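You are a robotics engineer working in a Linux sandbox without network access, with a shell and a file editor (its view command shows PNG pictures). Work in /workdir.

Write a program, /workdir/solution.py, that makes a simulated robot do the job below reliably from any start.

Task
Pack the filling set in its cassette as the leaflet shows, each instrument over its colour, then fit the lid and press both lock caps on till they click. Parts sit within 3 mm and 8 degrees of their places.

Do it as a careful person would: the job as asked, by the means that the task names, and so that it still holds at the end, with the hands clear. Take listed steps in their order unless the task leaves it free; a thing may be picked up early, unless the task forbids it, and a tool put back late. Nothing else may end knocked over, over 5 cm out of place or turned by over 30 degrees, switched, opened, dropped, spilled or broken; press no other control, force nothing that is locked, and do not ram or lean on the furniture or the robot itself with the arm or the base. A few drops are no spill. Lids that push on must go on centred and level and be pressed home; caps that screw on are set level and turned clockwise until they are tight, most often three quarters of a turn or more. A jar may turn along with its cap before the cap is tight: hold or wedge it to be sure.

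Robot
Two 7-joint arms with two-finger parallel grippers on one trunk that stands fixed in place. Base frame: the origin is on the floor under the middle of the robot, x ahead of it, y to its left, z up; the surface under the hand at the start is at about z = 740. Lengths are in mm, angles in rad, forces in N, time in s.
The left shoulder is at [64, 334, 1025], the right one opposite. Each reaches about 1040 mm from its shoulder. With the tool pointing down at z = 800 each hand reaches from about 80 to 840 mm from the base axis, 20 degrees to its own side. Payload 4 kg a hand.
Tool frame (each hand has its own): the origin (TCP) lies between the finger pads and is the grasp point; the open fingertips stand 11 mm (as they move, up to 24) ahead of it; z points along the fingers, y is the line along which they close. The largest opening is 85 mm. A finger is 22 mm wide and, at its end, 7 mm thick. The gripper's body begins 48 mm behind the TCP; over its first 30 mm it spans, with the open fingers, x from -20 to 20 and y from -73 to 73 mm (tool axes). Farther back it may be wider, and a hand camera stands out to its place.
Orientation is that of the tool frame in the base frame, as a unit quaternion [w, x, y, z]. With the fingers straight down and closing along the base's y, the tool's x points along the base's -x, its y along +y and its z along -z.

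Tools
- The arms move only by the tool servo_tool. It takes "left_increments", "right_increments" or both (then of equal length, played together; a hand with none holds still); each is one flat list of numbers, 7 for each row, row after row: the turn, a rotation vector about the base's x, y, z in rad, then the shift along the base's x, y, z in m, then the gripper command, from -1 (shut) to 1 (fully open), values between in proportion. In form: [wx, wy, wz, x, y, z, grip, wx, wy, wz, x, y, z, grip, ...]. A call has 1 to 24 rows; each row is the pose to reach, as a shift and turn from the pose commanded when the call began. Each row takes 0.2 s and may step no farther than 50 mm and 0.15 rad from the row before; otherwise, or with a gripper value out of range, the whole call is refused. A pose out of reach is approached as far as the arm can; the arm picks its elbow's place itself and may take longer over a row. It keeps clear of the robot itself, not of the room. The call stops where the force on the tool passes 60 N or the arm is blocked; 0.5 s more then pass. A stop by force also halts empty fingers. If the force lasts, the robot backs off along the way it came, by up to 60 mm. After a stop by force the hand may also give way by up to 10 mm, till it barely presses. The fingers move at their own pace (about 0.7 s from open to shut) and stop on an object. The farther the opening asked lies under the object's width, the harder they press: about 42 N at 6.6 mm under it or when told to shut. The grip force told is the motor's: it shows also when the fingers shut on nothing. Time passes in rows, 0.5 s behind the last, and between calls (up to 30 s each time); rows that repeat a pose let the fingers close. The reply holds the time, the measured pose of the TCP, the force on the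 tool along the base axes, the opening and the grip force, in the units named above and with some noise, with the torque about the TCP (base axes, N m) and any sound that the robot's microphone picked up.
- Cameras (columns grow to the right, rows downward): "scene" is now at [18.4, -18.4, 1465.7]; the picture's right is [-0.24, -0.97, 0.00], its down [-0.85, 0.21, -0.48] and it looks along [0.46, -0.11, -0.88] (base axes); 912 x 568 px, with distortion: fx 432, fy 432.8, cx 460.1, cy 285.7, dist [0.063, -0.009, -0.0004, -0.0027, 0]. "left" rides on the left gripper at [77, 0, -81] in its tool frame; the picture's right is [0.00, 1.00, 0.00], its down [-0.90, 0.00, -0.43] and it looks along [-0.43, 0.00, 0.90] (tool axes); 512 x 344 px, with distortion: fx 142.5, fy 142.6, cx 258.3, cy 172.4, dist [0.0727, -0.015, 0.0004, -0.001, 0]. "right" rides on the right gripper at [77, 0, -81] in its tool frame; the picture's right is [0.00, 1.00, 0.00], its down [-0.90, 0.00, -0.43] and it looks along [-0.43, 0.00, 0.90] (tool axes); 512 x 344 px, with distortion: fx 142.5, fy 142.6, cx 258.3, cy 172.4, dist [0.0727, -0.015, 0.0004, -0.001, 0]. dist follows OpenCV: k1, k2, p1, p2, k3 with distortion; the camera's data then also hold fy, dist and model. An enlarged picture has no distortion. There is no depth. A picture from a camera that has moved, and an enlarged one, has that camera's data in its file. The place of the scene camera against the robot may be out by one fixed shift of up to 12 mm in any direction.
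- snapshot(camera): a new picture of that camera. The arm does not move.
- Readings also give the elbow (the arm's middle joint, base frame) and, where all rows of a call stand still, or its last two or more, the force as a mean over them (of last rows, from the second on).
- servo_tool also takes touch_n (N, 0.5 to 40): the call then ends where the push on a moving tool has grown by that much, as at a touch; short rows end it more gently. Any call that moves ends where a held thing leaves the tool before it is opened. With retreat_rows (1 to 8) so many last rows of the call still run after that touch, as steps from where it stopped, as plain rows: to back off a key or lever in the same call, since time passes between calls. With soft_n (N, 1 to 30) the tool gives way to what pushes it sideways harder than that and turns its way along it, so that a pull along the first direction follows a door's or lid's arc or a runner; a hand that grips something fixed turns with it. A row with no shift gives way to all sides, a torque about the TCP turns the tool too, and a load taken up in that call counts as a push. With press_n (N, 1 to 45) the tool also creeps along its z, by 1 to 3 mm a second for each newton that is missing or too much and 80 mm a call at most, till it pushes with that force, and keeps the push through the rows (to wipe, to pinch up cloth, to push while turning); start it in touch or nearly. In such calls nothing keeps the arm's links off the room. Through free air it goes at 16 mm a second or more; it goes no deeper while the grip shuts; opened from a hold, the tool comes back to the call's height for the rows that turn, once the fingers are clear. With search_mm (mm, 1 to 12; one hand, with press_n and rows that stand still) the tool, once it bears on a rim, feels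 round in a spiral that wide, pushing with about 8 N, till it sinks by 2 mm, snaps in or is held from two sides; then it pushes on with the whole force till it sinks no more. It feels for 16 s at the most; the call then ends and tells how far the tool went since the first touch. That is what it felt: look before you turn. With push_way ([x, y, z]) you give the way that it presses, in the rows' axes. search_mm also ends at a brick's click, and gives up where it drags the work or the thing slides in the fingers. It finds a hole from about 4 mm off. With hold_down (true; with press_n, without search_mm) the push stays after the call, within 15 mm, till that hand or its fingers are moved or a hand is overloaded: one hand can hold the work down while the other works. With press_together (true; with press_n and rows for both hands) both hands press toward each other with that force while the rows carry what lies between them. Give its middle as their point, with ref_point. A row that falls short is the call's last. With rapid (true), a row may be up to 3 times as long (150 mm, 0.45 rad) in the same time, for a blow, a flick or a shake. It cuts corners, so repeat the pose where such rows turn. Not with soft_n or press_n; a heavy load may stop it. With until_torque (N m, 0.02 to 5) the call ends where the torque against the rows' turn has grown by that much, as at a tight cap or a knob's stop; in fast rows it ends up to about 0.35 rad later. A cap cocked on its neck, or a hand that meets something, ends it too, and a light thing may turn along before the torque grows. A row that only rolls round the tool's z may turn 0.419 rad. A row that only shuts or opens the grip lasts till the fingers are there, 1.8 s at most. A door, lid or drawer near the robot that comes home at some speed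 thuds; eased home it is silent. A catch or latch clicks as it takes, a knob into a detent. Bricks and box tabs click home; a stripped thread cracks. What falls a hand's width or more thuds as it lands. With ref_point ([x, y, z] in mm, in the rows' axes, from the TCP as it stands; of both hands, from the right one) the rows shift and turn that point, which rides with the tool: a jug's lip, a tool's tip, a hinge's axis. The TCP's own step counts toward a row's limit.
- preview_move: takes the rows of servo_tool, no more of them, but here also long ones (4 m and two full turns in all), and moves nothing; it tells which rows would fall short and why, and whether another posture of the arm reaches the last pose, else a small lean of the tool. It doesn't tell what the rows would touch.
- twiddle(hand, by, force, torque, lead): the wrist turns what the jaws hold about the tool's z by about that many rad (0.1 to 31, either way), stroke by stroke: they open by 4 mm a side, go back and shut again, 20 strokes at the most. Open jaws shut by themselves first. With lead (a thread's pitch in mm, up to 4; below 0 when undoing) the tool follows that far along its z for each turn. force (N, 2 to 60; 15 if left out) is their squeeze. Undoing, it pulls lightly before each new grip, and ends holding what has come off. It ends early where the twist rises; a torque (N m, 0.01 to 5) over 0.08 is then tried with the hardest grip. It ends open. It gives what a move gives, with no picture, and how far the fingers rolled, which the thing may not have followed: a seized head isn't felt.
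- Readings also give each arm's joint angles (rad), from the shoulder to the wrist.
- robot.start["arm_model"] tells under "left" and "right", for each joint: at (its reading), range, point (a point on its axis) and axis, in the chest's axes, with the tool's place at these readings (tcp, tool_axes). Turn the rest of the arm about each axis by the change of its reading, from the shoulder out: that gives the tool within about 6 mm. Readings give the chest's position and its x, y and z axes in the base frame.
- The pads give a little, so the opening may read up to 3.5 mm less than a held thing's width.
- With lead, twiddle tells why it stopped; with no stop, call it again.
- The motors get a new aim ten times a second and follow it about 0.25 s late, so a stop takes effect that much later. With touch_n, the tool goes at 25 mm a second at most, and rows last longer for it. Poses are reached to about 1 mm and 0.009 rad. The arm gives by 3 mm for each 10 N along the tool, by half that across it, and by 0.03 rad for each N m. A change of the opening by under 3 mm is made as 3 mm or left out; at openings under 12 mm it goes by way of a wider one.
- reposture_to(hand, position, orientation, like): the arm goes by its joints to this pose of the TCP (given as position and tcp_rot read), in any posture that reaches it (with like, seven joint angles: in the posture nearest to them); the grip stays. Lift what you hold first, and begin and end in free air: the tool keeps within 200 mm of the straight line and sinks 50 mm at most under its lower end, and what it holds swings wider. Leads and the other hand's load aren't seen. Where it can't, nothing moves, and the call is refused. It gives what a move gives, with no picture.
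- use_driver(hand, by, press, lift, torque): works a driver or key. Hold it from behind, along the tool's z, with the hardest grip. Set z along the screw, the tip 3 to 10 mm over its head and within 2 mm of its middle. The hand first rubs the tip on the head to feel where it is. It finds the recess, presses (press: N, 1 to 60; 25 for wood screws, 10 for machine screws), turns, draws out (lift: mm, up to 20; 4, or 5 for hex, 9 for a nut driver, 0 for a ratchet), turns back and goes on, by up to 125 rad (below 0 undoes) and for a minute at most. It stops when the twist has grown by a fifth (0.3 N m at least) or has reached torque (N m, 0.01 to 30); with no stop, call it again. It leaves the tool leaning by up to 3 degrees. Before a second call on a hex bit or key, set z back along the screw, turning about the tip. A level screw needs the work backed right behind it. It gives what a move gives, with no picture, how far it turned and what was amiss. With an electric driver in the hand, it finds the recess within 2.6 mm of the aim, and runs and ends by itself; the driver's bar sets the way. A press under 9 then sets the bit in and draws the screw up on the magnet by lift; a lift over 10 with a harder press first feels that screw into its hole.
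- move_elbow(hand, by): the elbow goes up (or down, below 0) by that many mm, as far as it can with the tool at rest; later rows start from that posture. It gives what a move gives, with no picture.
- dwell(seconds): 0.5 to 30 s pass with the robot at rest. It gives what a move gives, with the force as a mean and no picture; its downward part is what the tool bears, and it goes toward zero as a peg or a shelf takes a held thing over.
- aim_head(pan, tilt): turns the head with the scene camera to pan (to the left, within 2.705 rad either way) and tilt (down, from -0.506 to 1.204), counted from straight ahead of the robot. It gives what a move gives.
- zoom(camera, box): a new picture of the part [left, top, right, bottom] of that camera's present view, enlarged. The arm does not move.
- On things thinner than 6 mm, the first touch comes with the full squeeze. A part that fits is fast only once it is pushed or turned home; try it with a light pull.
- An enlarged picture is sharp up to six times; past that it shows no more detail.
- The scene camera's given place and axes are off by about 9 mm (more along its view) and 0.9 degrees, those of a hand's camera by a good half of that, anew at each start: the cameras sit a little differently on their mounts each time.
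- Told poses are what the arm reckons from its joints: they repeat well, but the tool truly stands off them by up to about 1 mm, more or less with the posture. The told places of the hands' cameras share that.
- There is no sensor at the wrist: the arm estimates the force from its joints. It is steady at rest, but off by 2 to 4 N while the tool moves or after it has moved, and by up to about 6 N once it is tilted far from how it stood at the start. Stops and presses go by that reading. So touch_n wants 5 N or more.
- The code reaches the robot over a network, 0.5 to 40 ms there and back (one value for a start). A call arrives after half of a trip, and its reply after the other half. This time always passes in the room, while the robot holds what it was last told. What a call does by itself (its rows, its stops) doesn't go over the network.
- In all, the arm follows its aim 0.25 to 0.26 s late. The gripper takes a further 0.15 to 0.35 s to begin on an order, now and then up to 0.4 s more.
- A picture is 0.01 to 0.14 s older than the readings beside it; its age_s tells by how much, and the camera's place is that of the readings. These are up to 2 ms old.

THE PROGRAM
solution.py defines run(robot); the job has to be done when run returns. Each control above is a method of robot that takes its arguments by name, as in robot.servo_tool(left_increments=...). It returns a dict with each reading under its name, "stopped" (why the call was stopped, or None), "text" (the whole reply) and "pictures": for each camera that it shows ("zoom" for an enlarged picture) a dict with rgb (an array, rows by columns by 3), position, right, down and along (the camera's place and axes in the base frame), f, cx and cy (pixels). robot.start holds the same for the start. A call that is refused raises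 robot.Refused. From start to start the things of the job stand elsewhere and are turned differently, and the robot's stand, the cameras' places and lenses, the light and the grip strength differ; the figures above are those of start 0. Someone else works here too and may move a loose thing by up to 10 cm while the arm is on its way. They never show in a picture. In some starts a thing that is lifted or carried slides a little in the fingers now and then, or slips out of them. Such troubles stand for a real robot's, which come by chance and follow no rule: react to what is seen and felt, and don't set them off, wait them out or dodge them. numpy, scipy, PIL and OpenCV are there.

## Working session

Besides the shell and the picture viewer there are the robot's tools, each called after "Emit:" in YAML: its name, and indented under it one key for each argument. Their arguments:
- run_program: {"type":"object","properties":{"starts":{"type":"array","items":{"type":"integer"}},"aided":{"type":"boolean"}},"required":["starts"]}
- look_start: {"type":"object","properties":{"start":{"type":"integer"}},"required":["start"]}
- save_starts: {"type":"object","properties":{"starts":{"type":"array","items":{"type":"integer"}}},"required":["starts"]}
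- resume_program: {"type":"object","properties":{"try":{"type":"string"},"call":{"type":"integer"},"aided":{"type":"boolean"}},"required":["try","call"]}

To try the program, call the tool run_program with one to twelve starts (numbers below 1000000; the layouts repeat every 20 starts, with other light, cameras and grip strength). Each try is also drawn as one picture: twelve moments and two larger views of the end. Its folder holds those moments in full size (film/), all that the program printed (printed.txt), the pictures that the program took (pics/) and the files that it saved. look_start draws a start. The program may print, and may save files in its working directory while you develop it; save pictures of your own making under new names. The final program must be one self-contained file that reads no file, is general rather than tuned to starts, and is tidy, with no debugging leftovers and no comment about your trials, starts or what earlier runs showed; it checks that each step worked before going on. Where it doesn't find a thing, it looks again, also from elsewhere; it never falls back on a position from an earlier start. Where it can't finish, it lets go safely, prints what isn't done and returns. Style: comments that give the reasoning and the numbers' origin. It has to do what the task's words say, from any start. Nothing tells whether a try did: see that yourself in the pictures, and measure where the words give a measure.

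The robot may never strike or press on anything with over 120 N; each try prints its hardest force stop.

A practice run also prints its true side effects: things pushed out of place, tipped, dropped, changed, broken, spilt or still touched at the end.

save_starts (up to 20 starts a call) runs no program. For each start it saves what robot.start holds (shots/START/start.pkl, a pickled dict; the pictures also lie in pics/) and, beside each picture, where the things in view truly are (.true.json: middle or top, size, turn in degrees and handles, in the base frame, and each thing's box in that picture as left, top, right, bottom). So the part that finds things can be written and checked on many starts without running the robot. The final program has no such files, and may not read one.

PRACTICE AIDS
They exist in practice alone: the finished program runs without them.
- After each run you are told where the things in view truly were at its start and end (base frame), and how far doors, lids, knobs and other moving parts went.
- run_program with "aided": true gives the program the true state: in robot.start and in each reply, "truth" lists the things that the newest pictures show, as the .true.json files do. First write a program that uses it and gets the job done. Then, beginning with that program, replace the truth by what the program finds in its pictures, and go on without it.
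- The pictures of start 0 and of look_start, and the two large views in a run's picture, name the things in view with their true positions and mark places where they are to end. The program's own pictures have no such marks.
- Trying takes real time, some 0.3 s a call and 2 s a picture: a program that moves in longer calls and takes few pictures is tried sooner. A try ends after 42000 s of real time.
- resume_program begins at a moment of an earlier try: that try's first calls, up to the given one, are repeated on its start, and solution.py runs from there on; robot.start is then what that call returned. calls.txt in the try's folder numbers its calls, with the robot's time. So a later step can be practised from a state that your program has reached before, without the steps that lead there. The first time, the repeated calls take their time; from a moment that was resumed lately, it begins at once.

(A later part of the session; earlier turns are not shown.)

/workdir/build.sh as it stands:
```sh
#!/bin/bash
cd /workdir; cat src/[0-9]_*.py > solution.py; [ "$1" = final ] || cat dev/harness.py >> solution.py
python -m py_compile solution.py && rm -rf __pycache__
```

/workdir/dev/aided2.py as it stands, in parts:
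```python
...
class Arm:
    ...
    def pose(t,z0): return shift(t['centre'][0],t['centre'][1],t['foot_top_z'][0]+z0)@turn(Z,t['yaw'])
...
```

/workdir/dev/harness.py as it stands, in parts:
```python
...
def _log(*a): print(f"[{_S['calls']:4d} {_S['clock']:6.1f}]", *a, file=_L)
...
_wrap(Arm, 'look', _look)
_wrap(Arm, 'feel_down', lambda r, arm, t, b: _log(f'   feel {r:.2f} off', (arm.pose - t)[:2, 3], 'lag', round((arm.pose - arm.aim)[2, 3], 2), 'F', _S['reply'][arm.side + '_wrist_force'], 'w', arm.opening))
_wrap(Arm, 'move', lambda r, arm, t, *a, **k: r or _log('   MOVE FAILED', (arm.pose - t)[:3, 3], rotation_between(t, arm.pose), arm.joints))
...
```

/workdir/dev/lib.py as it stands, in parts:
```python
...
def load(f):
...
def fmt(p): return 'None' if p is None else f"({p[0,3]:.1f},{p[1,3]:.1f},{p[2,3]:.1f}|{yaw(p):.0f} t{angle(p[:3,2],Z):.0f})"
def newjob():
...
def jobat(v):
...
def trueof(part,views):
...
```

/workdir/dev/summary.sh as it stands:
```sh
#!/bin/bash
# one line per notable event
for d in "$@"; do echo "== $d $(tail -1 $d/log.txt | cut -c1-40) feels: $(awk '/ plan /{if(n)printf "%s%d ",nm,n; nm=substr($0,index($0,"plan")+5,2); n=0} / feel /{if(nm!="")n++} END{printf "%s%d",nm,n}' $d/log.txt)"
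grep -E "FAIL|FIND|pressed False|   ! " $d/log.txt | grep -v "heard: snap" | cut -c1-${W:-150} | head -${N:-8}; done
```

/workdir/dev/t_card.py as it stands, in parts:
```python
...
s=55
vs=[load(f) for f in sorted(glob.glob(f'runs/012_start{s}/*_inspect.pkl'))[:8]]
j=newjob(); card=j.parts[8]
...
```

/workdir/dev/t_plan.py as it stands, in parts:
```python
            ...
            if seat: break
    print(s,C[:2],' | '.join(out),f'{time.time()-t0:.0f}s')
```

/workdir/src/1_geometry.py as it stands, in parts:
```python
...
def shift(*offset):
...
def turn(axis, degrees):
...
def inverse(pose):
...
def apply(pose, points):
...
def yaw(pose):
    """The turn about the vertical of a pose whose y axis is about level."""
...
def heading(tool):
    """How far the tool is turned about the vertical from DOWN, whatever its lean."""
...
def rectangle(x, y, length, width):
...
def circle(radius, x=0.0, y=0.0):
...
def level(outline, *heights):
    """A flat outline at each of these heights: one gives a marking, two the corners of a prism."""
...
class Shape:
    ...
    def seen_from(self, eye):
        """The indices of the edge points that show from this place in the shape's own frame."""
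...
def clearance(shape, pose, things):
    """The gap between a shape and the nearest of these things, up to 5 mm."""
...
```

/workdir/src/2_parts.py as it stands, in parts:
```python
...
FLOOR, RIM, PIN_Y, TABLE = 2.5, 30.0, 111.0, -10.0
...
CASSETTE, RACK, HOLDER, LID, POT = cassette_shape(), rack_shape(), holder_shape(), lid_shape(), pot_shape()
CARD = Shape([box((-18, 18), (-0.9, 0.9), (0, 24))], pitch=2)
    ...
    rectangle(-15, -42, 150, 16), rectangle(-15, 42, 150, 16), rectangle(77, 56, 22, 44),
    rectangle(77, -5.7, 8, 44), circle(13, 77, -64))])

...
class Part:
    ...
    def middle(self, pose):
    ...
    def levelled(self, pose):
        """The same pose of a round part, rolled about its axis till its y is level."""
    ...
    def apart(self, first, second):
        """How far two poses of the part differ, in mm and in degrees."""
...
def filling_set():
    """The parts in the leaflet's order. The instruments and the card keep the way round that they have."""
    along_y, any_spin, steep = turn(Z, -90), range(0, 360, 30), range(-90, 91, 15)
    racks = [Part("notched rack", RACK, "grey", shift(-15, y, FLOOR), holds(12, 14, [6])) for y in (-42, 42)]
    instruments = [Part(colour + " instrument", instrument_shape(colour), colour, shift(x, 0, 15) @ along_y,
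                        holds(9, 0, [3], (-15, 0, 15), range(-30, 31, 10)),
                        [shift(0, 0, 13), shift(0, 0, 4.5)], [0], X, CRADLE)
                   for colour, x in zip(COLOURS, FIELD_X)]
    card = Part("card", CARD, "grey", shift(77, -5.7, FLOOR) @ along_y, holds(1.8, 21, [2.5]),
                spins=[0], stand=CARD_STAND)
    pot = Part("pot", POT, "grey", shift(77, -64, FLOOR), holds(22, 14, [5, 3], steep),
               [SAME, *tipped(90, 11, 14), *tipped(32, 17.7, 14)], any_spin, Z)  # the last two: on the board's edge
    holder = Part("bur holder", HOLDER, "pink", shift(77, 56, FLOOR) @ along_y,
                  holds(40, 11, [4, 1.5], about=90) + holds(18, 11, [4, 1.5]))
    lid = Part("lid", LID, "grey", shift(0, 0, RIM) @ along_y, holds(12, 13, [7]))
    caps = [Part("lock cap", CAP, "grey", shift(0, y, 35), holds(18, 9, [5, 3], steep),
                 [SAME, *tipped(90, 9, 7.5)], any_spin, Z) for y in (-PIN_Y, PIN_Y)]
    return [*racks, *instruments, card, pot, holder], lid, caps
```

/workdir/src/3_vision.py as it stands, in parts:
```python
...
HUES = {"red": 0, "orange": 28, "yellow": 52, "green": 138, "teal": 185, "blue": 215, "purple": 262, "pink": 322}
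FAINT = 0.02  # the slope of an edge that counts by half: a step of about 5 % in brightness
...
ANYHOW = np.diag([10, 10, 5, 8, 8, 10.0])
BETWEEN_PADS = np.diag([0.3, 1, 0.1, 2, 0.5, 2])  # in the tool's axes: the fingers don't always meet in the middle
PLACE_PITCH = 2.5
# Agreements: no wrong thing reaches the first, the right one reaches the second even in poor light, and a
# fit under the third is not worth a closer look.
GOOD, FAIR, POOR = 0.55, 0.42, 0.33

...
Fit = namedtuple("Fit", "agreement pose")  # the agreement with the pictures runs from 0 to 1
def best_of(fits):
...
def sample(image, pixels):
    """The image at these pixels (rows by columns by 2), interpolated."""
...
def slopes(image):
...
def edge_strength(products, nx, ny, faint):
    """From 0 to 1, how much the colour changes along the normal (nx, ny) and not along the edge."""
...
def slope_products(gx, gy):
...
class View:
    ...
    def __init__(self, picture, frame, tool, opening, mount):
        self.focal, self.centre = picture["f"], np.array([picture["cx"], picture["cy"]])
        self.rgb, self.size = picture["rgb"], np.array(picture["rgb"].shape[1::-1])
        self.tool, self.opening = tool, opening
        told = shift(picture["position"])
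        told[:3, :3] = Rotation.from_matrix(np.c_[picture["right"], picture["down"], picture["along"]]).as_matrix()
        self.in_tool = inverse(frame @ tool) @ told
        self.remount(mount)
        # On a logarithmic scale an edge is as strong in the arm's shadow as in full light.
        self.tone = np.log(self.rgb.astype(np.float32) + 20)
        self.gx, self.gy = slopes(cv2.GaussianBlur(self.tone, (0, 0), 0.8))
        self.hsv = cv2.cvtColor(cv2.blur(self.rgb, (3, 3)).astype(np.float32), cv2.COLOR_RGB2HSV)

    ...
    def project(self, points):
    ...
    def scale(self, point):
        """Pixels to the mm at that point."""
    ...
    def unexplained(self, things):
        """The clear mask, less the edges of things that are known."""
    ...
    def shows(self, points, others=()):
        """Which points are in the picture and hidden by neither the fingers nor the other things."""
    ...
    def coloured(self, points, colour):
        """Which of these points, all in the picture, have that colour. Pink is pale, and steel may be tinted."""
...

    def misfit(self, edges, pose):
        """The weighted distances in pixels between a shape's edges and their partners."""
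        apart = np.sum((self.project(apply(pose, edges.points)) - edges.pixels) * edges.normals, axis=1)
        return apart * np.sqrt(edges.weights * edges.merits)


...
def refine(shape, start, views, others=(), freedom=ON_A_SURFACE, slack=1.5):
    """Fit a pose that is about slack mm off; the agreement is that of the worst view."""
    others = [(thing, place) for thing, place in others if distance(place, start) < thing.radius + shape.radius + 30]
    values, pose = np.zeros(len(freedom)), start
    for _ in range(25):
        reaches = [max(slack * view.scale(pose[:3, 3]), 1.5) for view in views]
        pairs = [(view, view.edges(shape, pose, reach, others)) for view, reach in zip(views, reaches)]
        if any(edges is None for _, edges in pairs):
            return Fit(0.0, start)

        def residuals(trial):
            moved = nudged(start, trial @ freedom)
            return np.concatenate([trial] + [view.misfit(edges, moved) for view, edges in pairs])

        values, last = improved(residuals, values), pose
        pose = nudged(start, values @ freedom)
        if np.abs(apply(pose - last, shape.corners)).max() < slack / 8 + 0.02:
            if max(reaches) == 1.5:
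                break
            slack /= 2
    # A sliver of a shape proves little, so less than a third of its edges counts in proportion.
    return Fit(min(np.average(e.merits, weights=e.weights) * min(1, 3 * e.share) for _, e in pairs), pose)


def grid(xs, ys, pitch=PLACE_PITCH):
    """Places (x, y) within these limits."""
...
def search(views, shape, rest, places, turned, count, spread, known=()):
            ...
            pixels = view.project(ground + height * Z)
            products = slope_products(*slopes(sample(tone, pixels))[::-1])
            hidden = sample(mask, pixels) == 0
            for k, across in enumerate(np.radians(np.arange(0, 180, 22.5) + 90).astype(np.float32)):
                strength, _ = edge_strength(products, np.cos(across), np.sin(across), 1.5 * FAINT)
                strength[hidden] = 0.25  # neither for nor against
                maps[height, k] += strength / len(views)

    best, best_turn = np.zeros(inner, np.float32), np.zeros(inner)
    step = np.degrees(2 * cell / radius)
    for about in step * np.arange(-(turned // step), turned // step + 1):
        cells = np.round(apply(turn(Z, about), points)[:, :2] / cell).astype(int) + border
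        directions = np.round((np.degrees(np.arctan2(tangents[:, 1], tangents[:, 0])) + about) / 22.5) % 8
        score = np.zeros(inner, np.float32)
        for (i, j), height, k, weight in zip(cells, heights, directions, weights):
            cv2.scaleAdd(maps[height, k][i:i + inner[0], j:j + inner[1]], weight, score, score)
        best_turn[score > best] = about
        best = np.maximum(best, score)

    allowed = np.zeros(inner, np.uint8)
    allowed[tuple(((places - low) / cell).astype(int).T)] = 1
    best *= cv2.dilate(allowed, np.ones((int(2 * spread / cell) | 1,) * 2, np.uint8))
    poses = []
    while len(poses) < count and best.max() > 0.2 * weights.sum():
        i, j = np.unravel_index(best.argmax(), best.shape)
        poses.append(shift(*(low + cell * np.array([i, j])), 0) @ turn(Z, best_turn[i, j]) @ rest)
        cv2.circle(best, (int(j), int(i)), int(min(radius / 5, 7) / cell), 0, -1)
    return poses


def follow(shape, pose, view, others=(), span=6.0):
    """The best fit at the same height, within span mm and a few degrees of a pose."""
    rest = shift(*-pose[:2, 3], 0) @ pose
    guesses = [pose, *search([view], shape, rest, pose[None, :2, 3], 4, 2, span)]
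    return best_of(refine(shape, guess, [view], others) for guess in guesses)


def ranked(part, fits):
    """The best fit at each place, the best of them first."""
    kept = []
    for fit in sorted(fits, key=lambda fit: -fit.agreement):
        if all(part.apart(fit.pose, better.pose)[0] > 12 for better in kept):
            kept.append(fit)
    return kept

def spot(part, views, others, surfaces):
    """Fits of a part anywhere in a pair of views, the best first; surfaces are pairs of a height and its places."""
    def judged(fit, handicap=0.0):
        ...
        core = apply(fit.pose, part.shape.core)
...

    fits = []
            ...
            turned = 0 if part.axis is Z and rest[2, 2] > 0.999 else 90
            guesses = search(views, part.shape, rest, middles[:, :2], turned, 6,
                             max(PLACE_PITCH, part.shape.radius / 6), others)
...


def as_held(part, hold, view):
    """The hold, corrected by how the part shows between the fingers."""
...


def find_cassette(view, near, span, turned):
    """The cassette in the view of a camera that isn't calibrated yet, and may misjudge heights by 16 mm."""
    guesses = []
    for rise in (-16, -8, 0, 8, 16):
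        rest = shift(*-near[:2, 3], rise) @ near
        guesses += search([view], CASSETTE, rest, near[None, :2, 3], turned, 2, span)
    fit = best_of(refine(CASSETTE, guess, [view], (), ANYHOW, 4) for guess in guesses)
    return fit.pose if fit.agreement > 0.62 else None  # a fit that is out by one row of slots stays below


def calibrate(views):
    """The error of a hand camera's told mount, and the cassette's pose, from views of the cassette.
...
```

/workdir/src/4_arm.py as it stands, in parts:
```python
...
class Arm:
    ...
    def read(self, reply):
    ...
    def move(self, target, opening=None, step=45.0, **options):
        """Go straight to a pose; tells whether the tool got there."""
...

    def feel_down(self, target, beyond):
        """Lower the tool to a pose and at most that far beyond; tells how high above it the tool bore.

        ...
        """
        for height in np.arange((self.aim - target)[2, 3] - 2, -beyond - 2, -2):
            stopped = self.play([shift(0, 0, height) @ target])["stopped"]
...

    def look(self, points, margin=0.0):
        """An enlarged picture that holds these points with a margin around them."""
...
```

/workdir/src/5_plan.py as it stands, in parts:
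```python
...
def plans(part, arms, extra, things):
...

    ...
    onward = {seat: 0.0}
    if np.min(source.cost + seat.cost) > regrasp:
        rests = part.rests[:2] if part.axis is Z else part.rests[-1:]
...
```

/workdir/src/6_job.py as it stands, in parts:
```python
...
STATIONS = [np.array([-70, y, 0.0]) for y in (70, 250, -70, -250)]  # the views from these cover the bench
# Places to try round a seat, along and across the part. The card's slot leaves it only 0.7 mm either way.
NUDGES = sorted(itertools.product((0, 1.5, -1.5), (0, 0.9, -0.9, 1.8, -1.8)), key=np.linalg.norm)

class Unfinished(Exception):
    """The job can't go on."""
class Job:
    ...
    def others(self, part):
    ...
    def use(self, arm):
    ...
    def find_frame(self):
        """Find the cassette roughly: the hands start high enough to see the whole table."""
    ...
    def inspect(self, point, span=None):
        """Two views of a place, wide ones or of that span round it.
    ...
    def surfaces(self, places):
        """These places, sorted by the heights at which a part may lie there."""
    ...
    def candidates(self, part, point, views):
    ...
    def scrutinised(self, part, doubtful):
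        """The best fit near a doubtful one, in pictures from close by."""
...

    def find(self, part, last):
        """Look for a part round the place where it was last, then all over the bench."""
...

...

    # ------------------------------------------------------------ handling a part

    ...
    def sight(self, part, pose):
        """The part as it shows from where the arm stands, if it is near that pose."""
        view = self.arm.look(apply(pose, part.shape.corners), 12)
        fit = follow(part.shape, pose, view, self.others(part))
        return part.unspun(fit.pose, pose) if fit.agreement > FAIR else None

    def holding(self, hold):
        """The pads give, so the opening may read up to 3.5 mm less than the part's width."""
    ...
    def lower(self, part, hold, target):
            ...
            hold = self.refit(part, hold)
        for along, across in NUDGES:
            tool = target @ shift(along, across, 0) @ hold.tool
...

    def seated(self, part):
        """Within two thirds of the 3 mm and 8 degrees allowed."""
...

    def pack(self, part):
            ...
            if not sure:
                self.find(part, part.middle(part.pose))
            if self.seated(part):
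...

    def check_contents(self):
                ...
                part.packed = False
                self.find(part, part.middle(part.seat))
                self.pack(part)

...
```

View /workdir/pics/a.png

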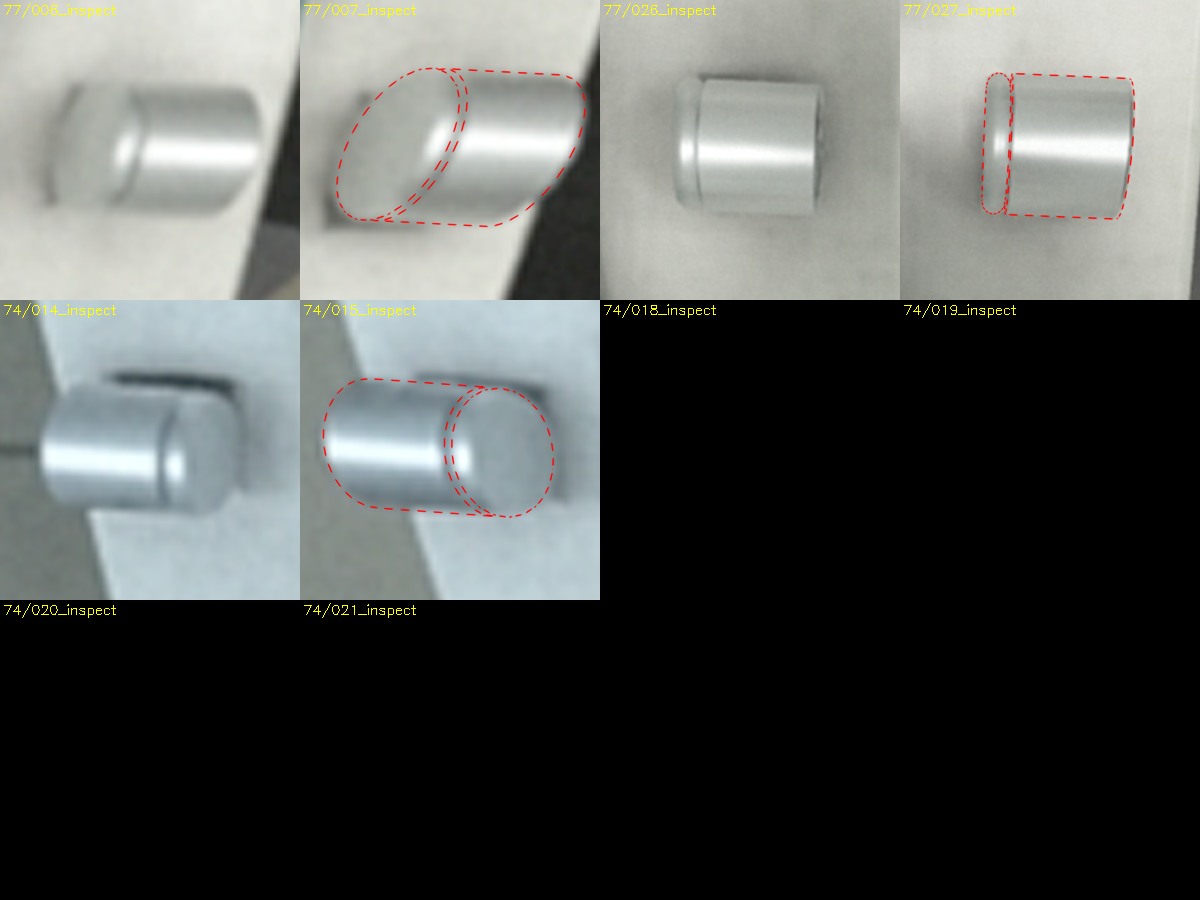

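```bash
cd /workdir && cat > dev/t_a.py <<'EOF'
exec(open('/workdir/dev/lib.py').read())
_s=search; _r=refine
def search(*a):
    r=_s(*a)
    if abs(a[2][2,2])<.1 and a[2][2,3]<5: print(' search',fmt(a[2]),[fmt(p) for p in r])
    return r
for s,ns in ((77,(26,27)),(77,(6,7))):
    vs=[load(f'runs/014_start{s}/{n:03d}_insp*.pkl') for n in ns]; j=jobat(vs[0]); pot=j.parts[9]
    r=spot(pot,vs,j.others(pot),j.surfaces(grid((-275,-225),(20,70)))); print([(round(f.agreement,2),fmt(f.pose)) for f in r])
    f=refine(POT,shift(-237,44,1)@turn(Z,177)@turn(Y,90),vs,j.others(pot)); print(f.agreement,fmt(f.pose))
EOF
OMP_NUM_THREADS=1 python dev/t_a.py
```

```text
 search (-14.0,0.0,1.0|-0 t90) ['(-249.1,42.0,1.0|86 t90)', '(-252.0,42.0,1.0|89 t90)', '(-252.4,46.8,1.0|-89 t90)', '(-265.0,45.4,1.0|-3 t90)', '(-248.8,46.8,1.0|-89 t90)', '(-248.8,50.4,1.0|-89 t90)']
 search (14.0,0.0,1.0|-0 t90) ['(-237.5,44.1,1.0|-3 t90)', '(-252.0,42.0,1.0|-89 t90)', '(-251.8,50.3,1.0|86 t90)', '(-250.8,46.8,1.0|89 t90)', '(-248.8,41.6,1.0|-89 t90)', '(-248.8,50.4,1.0|89 t90)']
[(np.float64(0.61), '(-237.2,43.9,1.8|-3 t91)'), (np.float64(0.25), '(-250.3,45.6,-0.8|-95 t84)'), (np.float64(0.14), '(-228.0,49.0,-4.2|71 t32)')]
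0.458465811340308 (-236.9,44.1,1.0|178 t90)
 search (-14.0,0.0,1.0|-0 t90) ['(-246.3,31.0,1.0|86 t90)', '(-249.8,31.0,1.0|86 t90)', '(-242.8,31.0,1.0|86 t90)', '(-267.5,43.8,1.0|-0 t90)', '(-240.5,29.9,1.0|86 t90)', '(-253.2,32.2,1.0|86 t90)']
 search (14.0,0.0,1.0|-0 t90) ['(-245.6,29.9,1.0|-86 t90)', '(-244.4,60.1,1.0|86 t90)', '(-247.9,60.1,1.0|86 t90)', '(-242.1,59.0,1.0|86 t90)', '(-238.6,31.0,1.0|-86 t90)', '(-251.4,29.9,1.0|-86 t90)']
[(np.float64(0.33), '(-249.3,45.3,-10.0|10 t0)')]
0.40998755510542395 (-237.1,44.2,1.0|177 t90)
```

```bash
cd /workdir && python - <<'EOF'
def sub(f,a,b):
    s=open(f).read(); assert s.count(a)>=1,(f,a); open(f,'w').write(s.replace(a,b))
V='src/3_vision.py'
s=open(V).read()
a=s.index('    best, best_turn = np.zeros'); b=s.index('def follow(')
s=s[:a]+'''    allowed = np.zeros(inner, np.uint8)
    allowed[tuple(((places - low) / cell).astype(int).T)] = 1
    allowed = cv2.dilate(allowed, np.ones((int(2 * spread / cell) | 1,) * 2, np.uint8))
    step, poses = np.degrees(2 * cell / radius), []
    turns = step * np.arange(-(turned // step), turned // step + 1)
    # Each sector of turns has its own say: the glints on steel can favour a wrong one.
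    for sector in np.array_split(turns, turned // 30 + 1):
        best, best_turn = np.zeros(inner, np.float32), np.zeros(inner)
        for about in sector:
            cells = np.round(apply(turn(Z, about), points)[:, :2] / cell).astype(int) + border
            directions = np.round((np.degrees(np.arctan2(tangents[:, 1], tangents[:, 0])) + about) / 22.5) % 8
            score = np.zeros(inner, np.float32)
            for (i, j), height, k, weight in zip(cells, heights, directions, weights):
                cv2.scaleAdd(maps[height, k][i:i + inner[0], j:j + inner[1]], weight, score, score)
            best_turn[score > best] = about
            best = np.maximum(best, score * allowed)
        for _ in range(count):
            i, j = np.unravel_index(best.argmax(), best.shape)
            if best[i, j] > 0.2 * weights.sum():
                poses.append(shift(*(low + cell * np.array([i, j])), 0) @ turn(Z, best_turn[i, j]) @ rest)
                cv2.circle(best, (int(j), int(i)), int(min(radius / 4, 7) / cell), 0, -1)
    return poses


'''+s[b:]
s=s.replace('''    # A sliver of a shape proves little, so less than a third of its edges counts in proportion.
    return Fit(min(np.average(e.merits, weights=e.weights) * min(1, 3 * e.share) for _, e in pairs), pose)
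''','''    return Fit(min(view.agreement(shape, pose, others) for view in views), pose)
''')
s=s.replace('''    def misfit(self''','''    def agreement(self, shape, pose, others):
        """How well the picture bears out the shape's edges, given that models and arms are good to 0.8 mm."""
        edges = self.edges(shape, pose, max(0.8 * self.scale(pose[:3, 3]), 1.5), others)
        # A sliver of a shape proves little, so less than a third of its edges counts in proportion.
        return np.average(edges.merits, weights=edges.weights) * min(1, 3 * edges.share) if edges else 0.0

    def misfit(self''')
s=s.replace('middles[:, :2], turned, 6,','middles[:, :2], turned, 4,')
open(V,'w').write(s)
EOF
cat > dev/t_survey.py <<'EOF'
exec(open('/workdir/dev/lib.py').read())
cv2.setNumThreads(1)
for d in sys.argv[1:]:
    vs=[load(f) for f in sorted(glob.glob(d+'/*_inspect.pkl'))[:8]]
    if len(vs)<8: continue
    j=newjob(); t0=time.time(); out=[]
    for part in sorted(j.parts,key=lambda part:(part.colour not in HUES,part.shape is POT,-part.shape.radius)):
        t1=time.time()
        fits=[f for k in range(4) for f in j.candidates(part,STATIONS[k],vs[2*k:2*k+2])]; T=trueof(part,vs)
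        def err(f):
            d=[(part.middle(f.pose)-t[0]) for t in T]
            if 'instr' in part.name: return np.hypot(d[0][0],f.pose[1,3]+242)
            return min(np.linalg.norm(x[:2]) for x in d)+(9 if part.shape is POT and T[0][2]>60 and f.pose[0,2]>-.8 else 0)
        good=best_of(f for f in fits if err(f)<4); bad=best_of(f for f in fits if err(f)>=4)
        out.append(f"{part.name[:3]} {good.agreement:.2f}/{bad.agreement:.2f}".replace('0.','.')+(f" {fmt(bad.pose)}" if bad.agreement>good.agreement-.05 else '')+(f' {time.time()-t1:.0f}s' if time.time()-t1>20 else ''))
        if good.pose is not None: part.pose=part.levelled(good.pose)
    print(d[-2:],' '.join(out),f'{time.time()-t0:.0f}s',flush=True)
EOF
export OMP_NUM_THREADS=1; python dev/t_survey.py runs/012_start{50,54,57} > /tmp/a.txt & python dev/t_survey.py runs/013_start70 runs/014_start{74,77} > /tmp/b.txt; wait; cat /tmp/a.txt /tmp/b.txt
```

```text
50 red .92/.60 ora .91/.55 yel .91/.56 gre .59/.49 blu .64/.51 pur .75/.33 bur .83/.47 lid .90/.74 not .67/.56 not .67/.57 car .73/.44 loc .73/.44 loc .70/.44 pot .47/.37 35s 115s
54 red .92/.61 ora .88/.56 yel .92/.57 gre .63/.61 (-162.1,-244.9,4.5|-91 t0) blu .70/.52 pur .71/.38 bur .83/.21 lid .89/.71 not .60/.51 not .60/.51 car .80/.43 loc .67/.49 loc .62/.49 pot .63/.41 33s 117s
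57 red .91/.57 ora .92/.56 yel .90/.72 gre .67/.51 blu .68/.57 pur .75/.57 bur .83/.52 lid .88/.71 not .58/.50 not .56/.50 car .82/.43 loc .66/.47 loc .64/.47 pot .38/.39 (-98.3,-273.3,11.0|3 t90) 37s 127s
70 red .91/.52 ora .91/.64 yel .93/.57 gre .61/.71 (-162.0,-243.1,4.5|-90 t0) blu .68/.47 pur .78/.57 bur .86/.49 lid .93/.76 not .70/.58 not .70/.58 car .83/.43 loc .78/.46 loc .74/.46 pot .57/.37 33s 111s
74 red .90/.59 ora .90/.63 yel .89/.72 gre .64/.58 blu .65/.52 pur .71/.62 bur .82/.28 lid .92/.76 not .69/.55 not .67/.57 car .79/.53 loc .74/.47 loc .69/.47 pot .00/.42 (-270.6,-148.5,1.0|-5 t90) 33s 118s
77 red .91/.57 ora .90/.58 yel .91/.73 gre .65/.56 blu .62/.52 pur .72/.54 bur .84/.41 lid .87/.71 not .61/.48 not .59/.49 car .76/.44 loc .69/.43 loc .66/.43 pot .00/.34 (-99.2,-265.7,11.0|3 t90) 35s 122s
```

```bash
cd /workdir && cp src/3_vision.py /tmp/vision_before.py && python - <<'EOF'
V='src/3_vision.py'
s=open(V).read()
a=s.index('def search('); b=s.index('def as_held(')
s=s[:a]+'''def search(views, masks, shape, rest, places, turned, count, spread):
    """The likeliest poses of a shape near these places, scored; rest gives its height, tilt and rough heading.

    The pictures are redrawn as a map of the level of each edge. There perspective is gone, and one
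    outline can be slid over all the places at once, as long as they are seen from about the same side.
    """
    middle = np.r_[places.mean(axis=0), rest[2, 3]]
    ray = np.mean([view.eye for view in views], axis=0) - middle
    radius = np.linalg.norm(apply(rest, shape.corners)[:, :2], axis=1).max()
    scale = min(view.scale(middle) for view in views)
    cell = max(1.2 / scale, radius / 70, 0.4)
    border = int(radius / cell) + 2
    low = places.min(axis=0) - spread
    inner = ((places.max(axis=0) + spread - low) / cell).astype(int) + 1
    xs, ys = (low[k] + cell * np.arange(-border, inner[k] + border) for k in (0, 1))
    ground = np.stack(np.meshgrid(xs, ys, [0.0], indexing="ij"), axis=-1)[:, :, 0]
    tones = [cv2.GaussianBlur(view.tone, (0, 0), 0.6 * cell * scale) for view in views]

    @lru_cache(maxsize=None)
    def maps(height):
        """The strength of edges at this height, for each of eight directions."""
        across = np.radians(np.arange(90, 270, 22.5, np.float32))[:, None, None]
        strengths = []
        for view, tone, mask in zip(views, tones, masks):
            pixels = view.project(ground + height * Z)
            products = slope_products(*slopes(sample(tone, pixels))[::-1])
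            strengths.append(edge_strength(products, np.cos(across), np.sin(across), 1.5 * FAINT)[0])
            strengths[-1][:, sample(mask, pixels) == 0] = 0.25  # neither for nor against
        return np.mean(strengths, axis=0)

    best, best_turn = np.zeros(inner, np.float32), np.zeros(inner)
    step = np.degrees(2 * cell / radius)
    for about in step * np.arange(-(turned // step), turned // step + 1):
        pose = turn(Z, about) @ rest
        index = shape.seen_from(apply(inverse(pose), ray + rest[2, 3] * Z))
        points, tangents = apply(pose, shape.points[index]), shape.tangents[index] @ pose[:3, :3].T
        runs = (tangents - tangents[:, 2:] * ray / ray[2])[:, :2]  # how the edges run on the maps
        weights = shape.lengths[index] * np.linalg.norm(runs, axis=1)
        directions = np.round(np.degrees(np.arctan2(runs[:, 1], runs[:, 0])) / 22.5).astype(int) % 8
        cells, heights = np.round(points[:, :2] / cell).astype(int) + border, np.round(points[:, 2] / 1.5) * 1.5
        score = np.zeros(inner, np.float32)
        for (i, j), height, k, weight in zip(cells, heights, directions, weights / weights.sum()):
            cv2.scaleAdd(maps(height)[k, i:i + inner[0], j:j + inner[1]], weight, score, score)
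        best_turn[score > best] = about
        best = np.maximum(best, score)

    allowed = np.zeros(inner, np.uint8)
    allowed[tuple(((places - low) / cell).astype(int).T)] = 1
    best *= cv2.dilate(allowed, np.ones((int(2 * spread / cell) | 1,) * 2, np.uint8))
    guesses = []
    while len(guesses) < count and best.max() > 0:
        i, j = np.unravel_index(best.argmax(), best.shape)
        guesses.append(Fit(best[i, j], shift(*(low + cell * np.array([i, j])), 0) @ turn(Z, best_turn[i, j]) @ rest))
        cv2.circle(best, (int(j), int(i)), int(min(radius / 4, 7) / cell), 0, -1)
    return guesses


def search_near(view, shape, pose, span, turned):
    rest = shift(*-pose[:2, 3], 0) @ pose
    return [guess.pose for guess in search([view], [view.clear], shape, rest, pose[None, :2, 3], turned, 2, span)]


def follow(shape, pose, view, others=(), span=6.0):
    """The best fit at the same height, within span mm and a few degrees of a pose."""
    return best_of(refine(shape, guess, [view], others) for guess in [pose, *search_near(view, shape, pose, span, 4)])


def best_first(fits):
    return sorted(fits, key=lambda fit: -fit.agreement)


def ranked(part, fits):
    """The best fit at each place, the best of them first."""
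    kept = []
    for fit in best_first(fits):
        if all(part.apart(fit.pose, better.pose)[0] > 12 for better in kept):
            kept.append(fit)
    return kept


def spot(part, views, others, surfaces):
    """Fits of a part anywhere in a pair of views, the best first; surfaces are pairs of a height and its places."""
    def judged(fit, handicap=0.0):
        """The fit, marked down where the part's body would be of the wrong colour, and up for a telling one."""
        core = apply(fit.pose, part.shape.core)
        right = np.concatenate([view.coloured(core[view.shows(core, others)], part.colour) for view in views])
        agreement = fit.agreement + 0.1 * (part.colour in HUES) - handicap
        return Fit(agreement * min(1, 2 * right.sum() / max(len(right), 1)), fit.pose)

    shape, masks, guesses = part.shape, [view.unexplained(others) for view in views], []
    before = turn(Z, yaw(part.seat if part.pose is None else part.pose))
    for (height, places), rest in itertools.product(surfaces, part.rests):
        rest = shift(0, 0, height) @ before @ rest
        turned = 0 if part.axis is Z and rest[2, 2] > 0.999 else 90
        middles = level(places, part.middle(rest)[2])
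        for view in views:
            middles = middles[view.shows(middles)]
        middles = middles[np.any([view.coloured(middles, part.colour) for view in views], axis=0)]
        places = middles[views[0].shows(middles, others), :2]
        tiles = (places - places.min(axis=0, initial=np.inf)) // (80 + 3 * shape.radius)
        for tile in np.unique(tiles, axis=0):
            guesses += search(views, masks, shape, rest, places[np.all(tiles == tile, axis=1)], turned, 4,
                              max(PLACE_PITCH, shape.radius / 6))
    fits = [judged(refine(shape, guess.pose, views, others, slack=2)) for guess in best_first(guesses)[:24]]
    if best_of(fits).agreement < GOOD:
        # A part may also lie askew, but then it touches something. More freedom always fits a little better.
        askew = [refine(shape, fit.pose, views, others, ANYHOW, 3) for fit in ranked(part, fits)[:3]]
        fits += [judged(fit, 0.1) for fit in askew if abs(clearance(shape, fit.pose, others)) < 2]
    return ranked(part, fits)


'''+s[b:]
s=s.replace('''    guesses = []
    for rise in (-16, -8, 0, 8, 16):
        rest = shift(*-near[:2, 3], rise) @ near
        guesses += search([view], CASSETTE, rest, near[None, :2, 3], turned, 2, span)
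''','''    guesses = [guess for rise in (-16, -8, 0, 8, 16)
               for guess in search_near(view, CASSETTE, shift(0, 0, rise) @ near, span, turned)]
''')
s=s.replace('''        # On a logarithmic scale an edge is as strong in the arm's shadow as in full light.
        self.tone = np.log(self.rgb.astype(np.float32) + 20)
''','''        # On a logarithmic scale an edge is as strong in the arm's shadow as in full light. Colour counts
        # more than brightness, or the green and blue handles would fade into the teal board.
        tone = np.log(self.rgb.astype(np.float32) + 20)
        self.tone = tone + CHROMA * (tone - tone.mean(axis=2, keepdims=True))
''').replace('PLACE_PITCH = 2.5\n','PLACE_PITCH = 2.5\nCHROMA = float(__import__("os").environ.get("CH", 1))\n')
open(V,'w').write(s)
EOF
export OMP_NUM_THREADS=1; CH=0 python dev/t_survey.py runs/012_start57 runs/013_start70 runs/014_start{74,77} > /tmp/a.txt & CH=1.5 python dev/t_survey.py runs/012_start57 runs/013_start70 runs/014_start{74,77} > /tmp/b.txt; wait; cat /tmp/a.txt /tmp/b.txt
```

```text
57 red .90/.54 ora .92/.56 yel .90/.60 gre .67/.51 blu .67/.55 pur .75/.49 bur .83/.52 lid .88/.71 not .58/.50 not .56/.50 car .82/.43 loc .67/.37 loc .65/.37 pot .00/.36 (-245.9,57.6,1.0|-94 t90) 21s 106s
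70 red .91/.17 ora .91/.64 yel .93/.74 gre .66/.53 blu .68/.47 pur .78/.65 bur .86/.49 lid .93/.76 not .70/.58 not .70/.58 car .82/.46 loc .78/.51 loc .73/.51 pot .56/.36 20s 93s
74 red .90/.43 ora .90/.63 yel .89/.62 gre .64/.20 blu .65/.49 pur .71/.58 bur .82/.53 lid .92/.76 not .69/.57 not .67/.57 car .79/.46 loc .74/.45 loc .68/.45 pot .63/.35 91s
77 red .91/.18 ora .90/.00 yel .91/.58 gre .65/.50 blu .63/.54 pur .72/.34 bur .84/.42 lid .87/.71 not .61/.52 not .59/.49 car .76/.45 loc .70/.46 loc .66/.46 pot .00/.36 (-207.4,-313.5,1.0|6 t90) 22s 95s
57 red .99/.59 ora .97/.72 yel .95/.65 gre .77/.64 blu .88/.52 pur .86/.53 bur .83/.01 lid .88/.71 not .59/.49 not .56/.50 car .82/.43 loc .70/.39 loc .70/.40 pot .00/.36 (-245.9,57.6,1.0|-94 t90) 23s 104s
70 red .99/.18 ora .99/.00 yel .98/.37 gre .78/.69 blu .89/.52 pur .88/.00 bur .86/.49 lid .93/.75 not .70/.57 not .70/.57 car .82/.45 loc .79/.51 loc .76/.51 pot .56/.37 20s 93s
74 red .98/.46 ora .98/.70 yel .94/.57 gre .78/.64 blu .86/.01 pur .89/.61 bur .82/.52 lid .92/.76 not .69/.57 not .67/.57 car .79/.44 loc .77/.47 loc .73/.47 pot .63/.32 92s
77 red .99/.20 ora .99/.65 yel .95/.00 gre .79/.64 blu .89/.48 pur .87/.29 bur .81/.00 lid .87/.71 not .61/.51 not .59/.49 car .77/.45 loc .76/.46 loc .73/.46 pot .00/.36 (-207.4,-313.6,1.0|6 t90) 22s 97s
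```

```bash
cd /workdir && python - <<'EOF'
def sub(f,a,b):
    s=open(f).read(); assert s.count(a)>=1,(f,a); open(f,'w').write(s.replace(a,b))
V='src/3_vision.py'; P='src/2_parts.py'; J='src/6_job.py'; A='src/4_arm.py'
sub(V,'CHROMA = float(__import__("os").environ.get("CH", 1))\n','')
sub(V,'tone + CHROMA * (','tone + 1.5 * (')
sub(V,'''        """The fit, marked down where the part's body would be of the wrong colour, and up for a telling one."""''','''        """The fit, marked down where the part's body would be of the wrong colour."""''')
sub(V,'''        agreement = fit.agreement + 0.1 * (part.colour in HUES) - handicap
        return Fit(agreement * min(1, 2 * right.sum() / max(len(right), 1)), fit.pose)
''','''        return Fit(fit.agreement * min(1, 2 * right.sum() / max(len(right), 1)) - handicap, fit.pose)
''')
sub(V,'''def search_near(view, shape, pose, span, turned):
    rest = shift(*-pose[:2, 3], 0) @ pose
    return [guess.pose for guess in search([view], [view.clear], shape, rest, pose[None, :2, 3], turned, 2, span)]


def follow(shape, pose, view, others=(), span=6.0):
    """The best fit at the same height, within span mm and a few degrees of a pose."""
    return best_of(refine(shape, guess, [view], others) for guess in [pose, *search_near(view, shape, pose, span, 4)])
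''','''def search_near(view, mask, shape, pose, span, turned):
    rest = shift(*-pose[:2, 3], 0) @ pose
    return [guess.pose for guess in search([view], [mask], shape, rest, pose[None, :2, 3], turned, 2, span)]


def follow(shape, pose, view, others, span):
    """The best fit at the same height, within span mm and a few degrees of a pose."""
    guesses = search_near(view, view.unexplained(others), shape, pose, span, 4)
    return best_of(refine(shape, guess, [view], others) for guess in [pose, *guesses])
''')
sub(V,'search_near(view, CASSETTE,','search_near(view, view.clear, CASSETTE,')
sub(V,'''BETWEEN_PADS = np.diag([0.3, 1, 0.1, 2, 0.5, 2])  # in the tool's axes: the fingers don't always meet in the middle''','''BETWEEN_PADS = np.diag([0.1, 1, 0.1, 0.3, 0.1, 0.1])  # in the tool's axes: the fingers may meet off the middle''')
sub(V,'GOOD, FAIR, POOR = 0.55, 0.42, 0.33','GOOD, FAIR, POOR = 0.55, 0.42, 0.3')
sub(P,'shift(77, -5.7, FLOOR)','shift(77, -6, FLOOR)')
sub(P,'rectangle(77, -5.7, 8, 44)','rectangle(77, -6, 8, 44)')
sub('src/5_plan.py','    if np.min(source.cost + seat.cost) > regrasp:','    if np.min(source.cost + seat.cost) > regrasp and part.shape is not CARD:  # the card would fall over')
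sub(A,'''        for height in np.arange((self.aim - target)[2, 3] - 2, -beyond - 2, -2):''','''        for height in np.arange(-beyond, max((self.aim - target)[2, 3] - 1, 1 - beyond), step)[::-1]:''')
sub(A,'def feel_down(self, target, beyond):','def feel_down(self, target, beyond, step=2.0):')
s=open(J).read()
a=s.index('    def find(self'); b=s.index('    # ------------------------------------------------------------ handling a part')
s=s[:a]+'''    def find(self, part, seen=()):
        """Look for a part in views that were taken before, then where it was last, then all over the bench."""
        last = part.middle(part.seat if part.pose is None else part.pose) * [1, 1, 0]
        tour = [last, *sorted(STATIONS, key=lambda station: np.linalg.norm(station - last))]
        best = Fit(FAIR, None)
        for point, views in itertools.chain(seen, ((point, self.inspect(point)) for point in tour)):
            for fit in self.candidates(part, point, views)[:3]:
                if best.agreement < GOOD and fit.agreement > POOR:
                    best = best_of([best, fit if fit.agreement > GOOD else self.scrutinised(part, fit)])
            if best.agreement >= GOOD:
                break
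        if best.pose is None:
            raise Unfinished(f"the {part.name} is not to be seen")
        part.pose = part.levelled(best.pose)

    def survey(self):
        """Calibrate both cameras and find every part.

        The unmistakable ones come first, so that their edges can't be taken for the others.
        """
        self.find_frame()
        seen = []
        for arm, points in zip(self.arms, (STATIONS[:2], STATIONS[2:])):
            self.calibrate(self.use(arm))
            seen += [(point, self.inspect(point)) for point in points]
        order = sorted(self.parts, key=lambda part: (part.colour == "grey", -part.shape.radius))
        for part in order:
            fit = best_of(fit for point, views in seen for fit in self.candidates(part, point, views))
            if fit.agreement > GOOD:
                part.pose = part.levelled(fit.pose)
                if part.stand:
                    self.fixtures.append((part.stand, part.pose))
        for part in order:
            if part.pose is None:
                self.find(part, seen[::-1])
        self.begun = True

'''+s[b:]
s=s.replace('self.find(part, part.middle(part.pose))','self.find(part)').replace('self.find(part, part.middle(part.seat))','self.find(part)')
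s=s.replace('''        view = self.arm.look(apply(pose, part.shape.corners), 12)
        fit = follow(part.shape, pose, view, self.others(part))
''','''        span = max(6, part.shape.radius / 2.5)  # a long part also fits fairly well when slid along itself
        fit = follow(part.shape, pose, self.arm.look(apply(pose, part.shape.corners), 12), self.others(part), span)
''')
a=s.index('        for along, across in NUDGES:'); b=s.index('    def seated(')
s=s[:a]+'''        return self.slot_in(hold, target) if part.shape is CARD else self.set_down(part, hold, target)

    def set_down(self, part, hold, target):
        arm = self.arm
        for along, across in NUDGES:
            tool = target @ shift(along, across, 0) @ hold.tool
            arm.move(shift(0, 0, 14) @ tool, step=10, touch_n=10)  # just above the pins, teeth and rims
            if not self.holding(hold):
                return False
            # A part that has caught on a rim stands at least 4 mm high; a cap first rests on its pin's bead.
            height = arm.feel_down(tool, 4)
            if height < (5 if part in self.caps else 2.2):
                arm.move(shift(0, 0, height - 0.3) @ tool)
                return True
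            arm.move(shift(0, 0, max(height + 4, 14)) @ tool)
        return False

    def slot_in(self, hold, target):
        """Feel the card in between its rails and end posts, which are 8 high and leave it 0.4 mm all round.

        Tilted, its lower corner finds the gap between the rails while both ends are clear of the posts.
        Then that corner is pushed against its post, and the other end swings down just inside the other.
        """
        arm, tilted = self.arm, shift(0, 0, 6.8) @ turn(Y, -7) @ hold.tool
        for across in (0, 0.45, -0.45, 0.9, -0.9, 1.35, -1.35, 0.2, -0.2, 0.7, -0.7, 1.8, -1.8):
            arm.move(target @ shift(4, across, 6) @ tilted, step=10, touch_n=10)
            if not self.holding(hold):
                return False
            if arm.feel_down(target @ shift(4, across, 0) @ tilted, 0, 1.5) > 1.5:  # on a rail it stands 3 higher
                continue
            for along in (-1.2, -3):
                arm.move(target @ shift(along, across, 0) @ tilted, step=2)
                if arm.feel_down(target @ shift(along, across, 0) @ hold.tool, 0) < 4:
                    arm.move(target @ shift(along + 1.2, across, 0) @ hold.tool)
                    return True
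            arm.move(shift(0, 0, 8) @ arm.aim)
        return False

'''+s[b:]
s=s.replace('''# Places to try round a seat, along and across the part. The card's slot leaves it only 0.7 mm either way.
NUDGES = sorted(itertools.product((0, 1.5, -1.5), (0, 0.9, -0.9, 1.8, -1.8)), key=np.linalg.norm)''','''# Places to try round a seat, along and across the part. The rims leave about 0.8 mm either way.
NUDGES = sorted(itertools.product((0, 1.2, -1.2, 2.4, -2.4), (0, 1.1, -1.1)), key=np.linalg.norm)''')
open(J,'w').write(s)
sub('dev/harness.py',"lambda r, arm, t, b: _log(f'   feel","lambda r, arm, t, *a: _log(f'   feel")
EOF
./build.sh
cat > dev/slides.py <<'EOF'
import re,sys,ast,numpy as np
for d in sys.argv[1:]:
    o=[]; name=''
    for l in open(d+'/log.txt'):
        if ' plan ' in l: name=l.split(' plan ')[1].split()[0]
        m=re.search(r'held \(.*?\) \[(.*?)\] (\S+) (\[.*\])',l)
        if m:
            e=np.array(m[1].split(),float); T=ast.literal_eval(m[3])
            if not T: continue
            t=min(T,key=lambda t:np.linalg.norm(np.array(t[0])-e)); dd=np.array(t[0])-e
            if name in('red','orange','yellow'): dd[1]+=13
            dd[2]-={'notched':5.5,'bur':5.5,'pot':-2,'lid':9}.get(name,0)
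            if np.abs(dd).max()>2.2 or t[2]>3: o.append(f"{name}{dd.round(1).tolist()}t{t[2]}")
    print(d[-7:],*o)
EOF
python dev/slides.py runs/014_start{61,63,68,74,79}; dev/summary.sh runs/014_start63
```

```text
start61 card[1.6, 3.9, 8.1]t0
start63 red[1.2, -1.0, -0.2]t4 card[0.6, 3.0, 3.5]t13
start68 card[0.3, 0.0, -2.9]t1
start74 red[1.3, -1.4, -0.5]t49
start79 card[-1.2, 3.6, 7.9]t0
== runs/014_start63 [ 755  837.2] end 1411s feels: no3 no1 re1 or1 ye1 gr1 bl1 pu11 ca30 ca1 po1 bu1 li4 lo3 lo3
[  72  142.2] TAKE FAILED notched rack
[  76  145.1] FIND notched rack (-140.9,24.8,0.0|90.0 t0) [([-141, 25, 9], 0.0, 0), ([-176, 96, 9], -8.0, 0)]
[ 440  507.4] LOWER FAILED card 1.7
[ 532  590.5] LOWER FAILED card 1.7
[ 539  597.1] FIND card (-184.5,-67.8,0.0|-84.3 t0) [([-183, -66, 16], -90.0, 13)]
[ 618  689.4] FIND purple instrument (44.7,1.0,15.5|-89.8 t0) [([45, 0, 16], -89.0, 0)]
```

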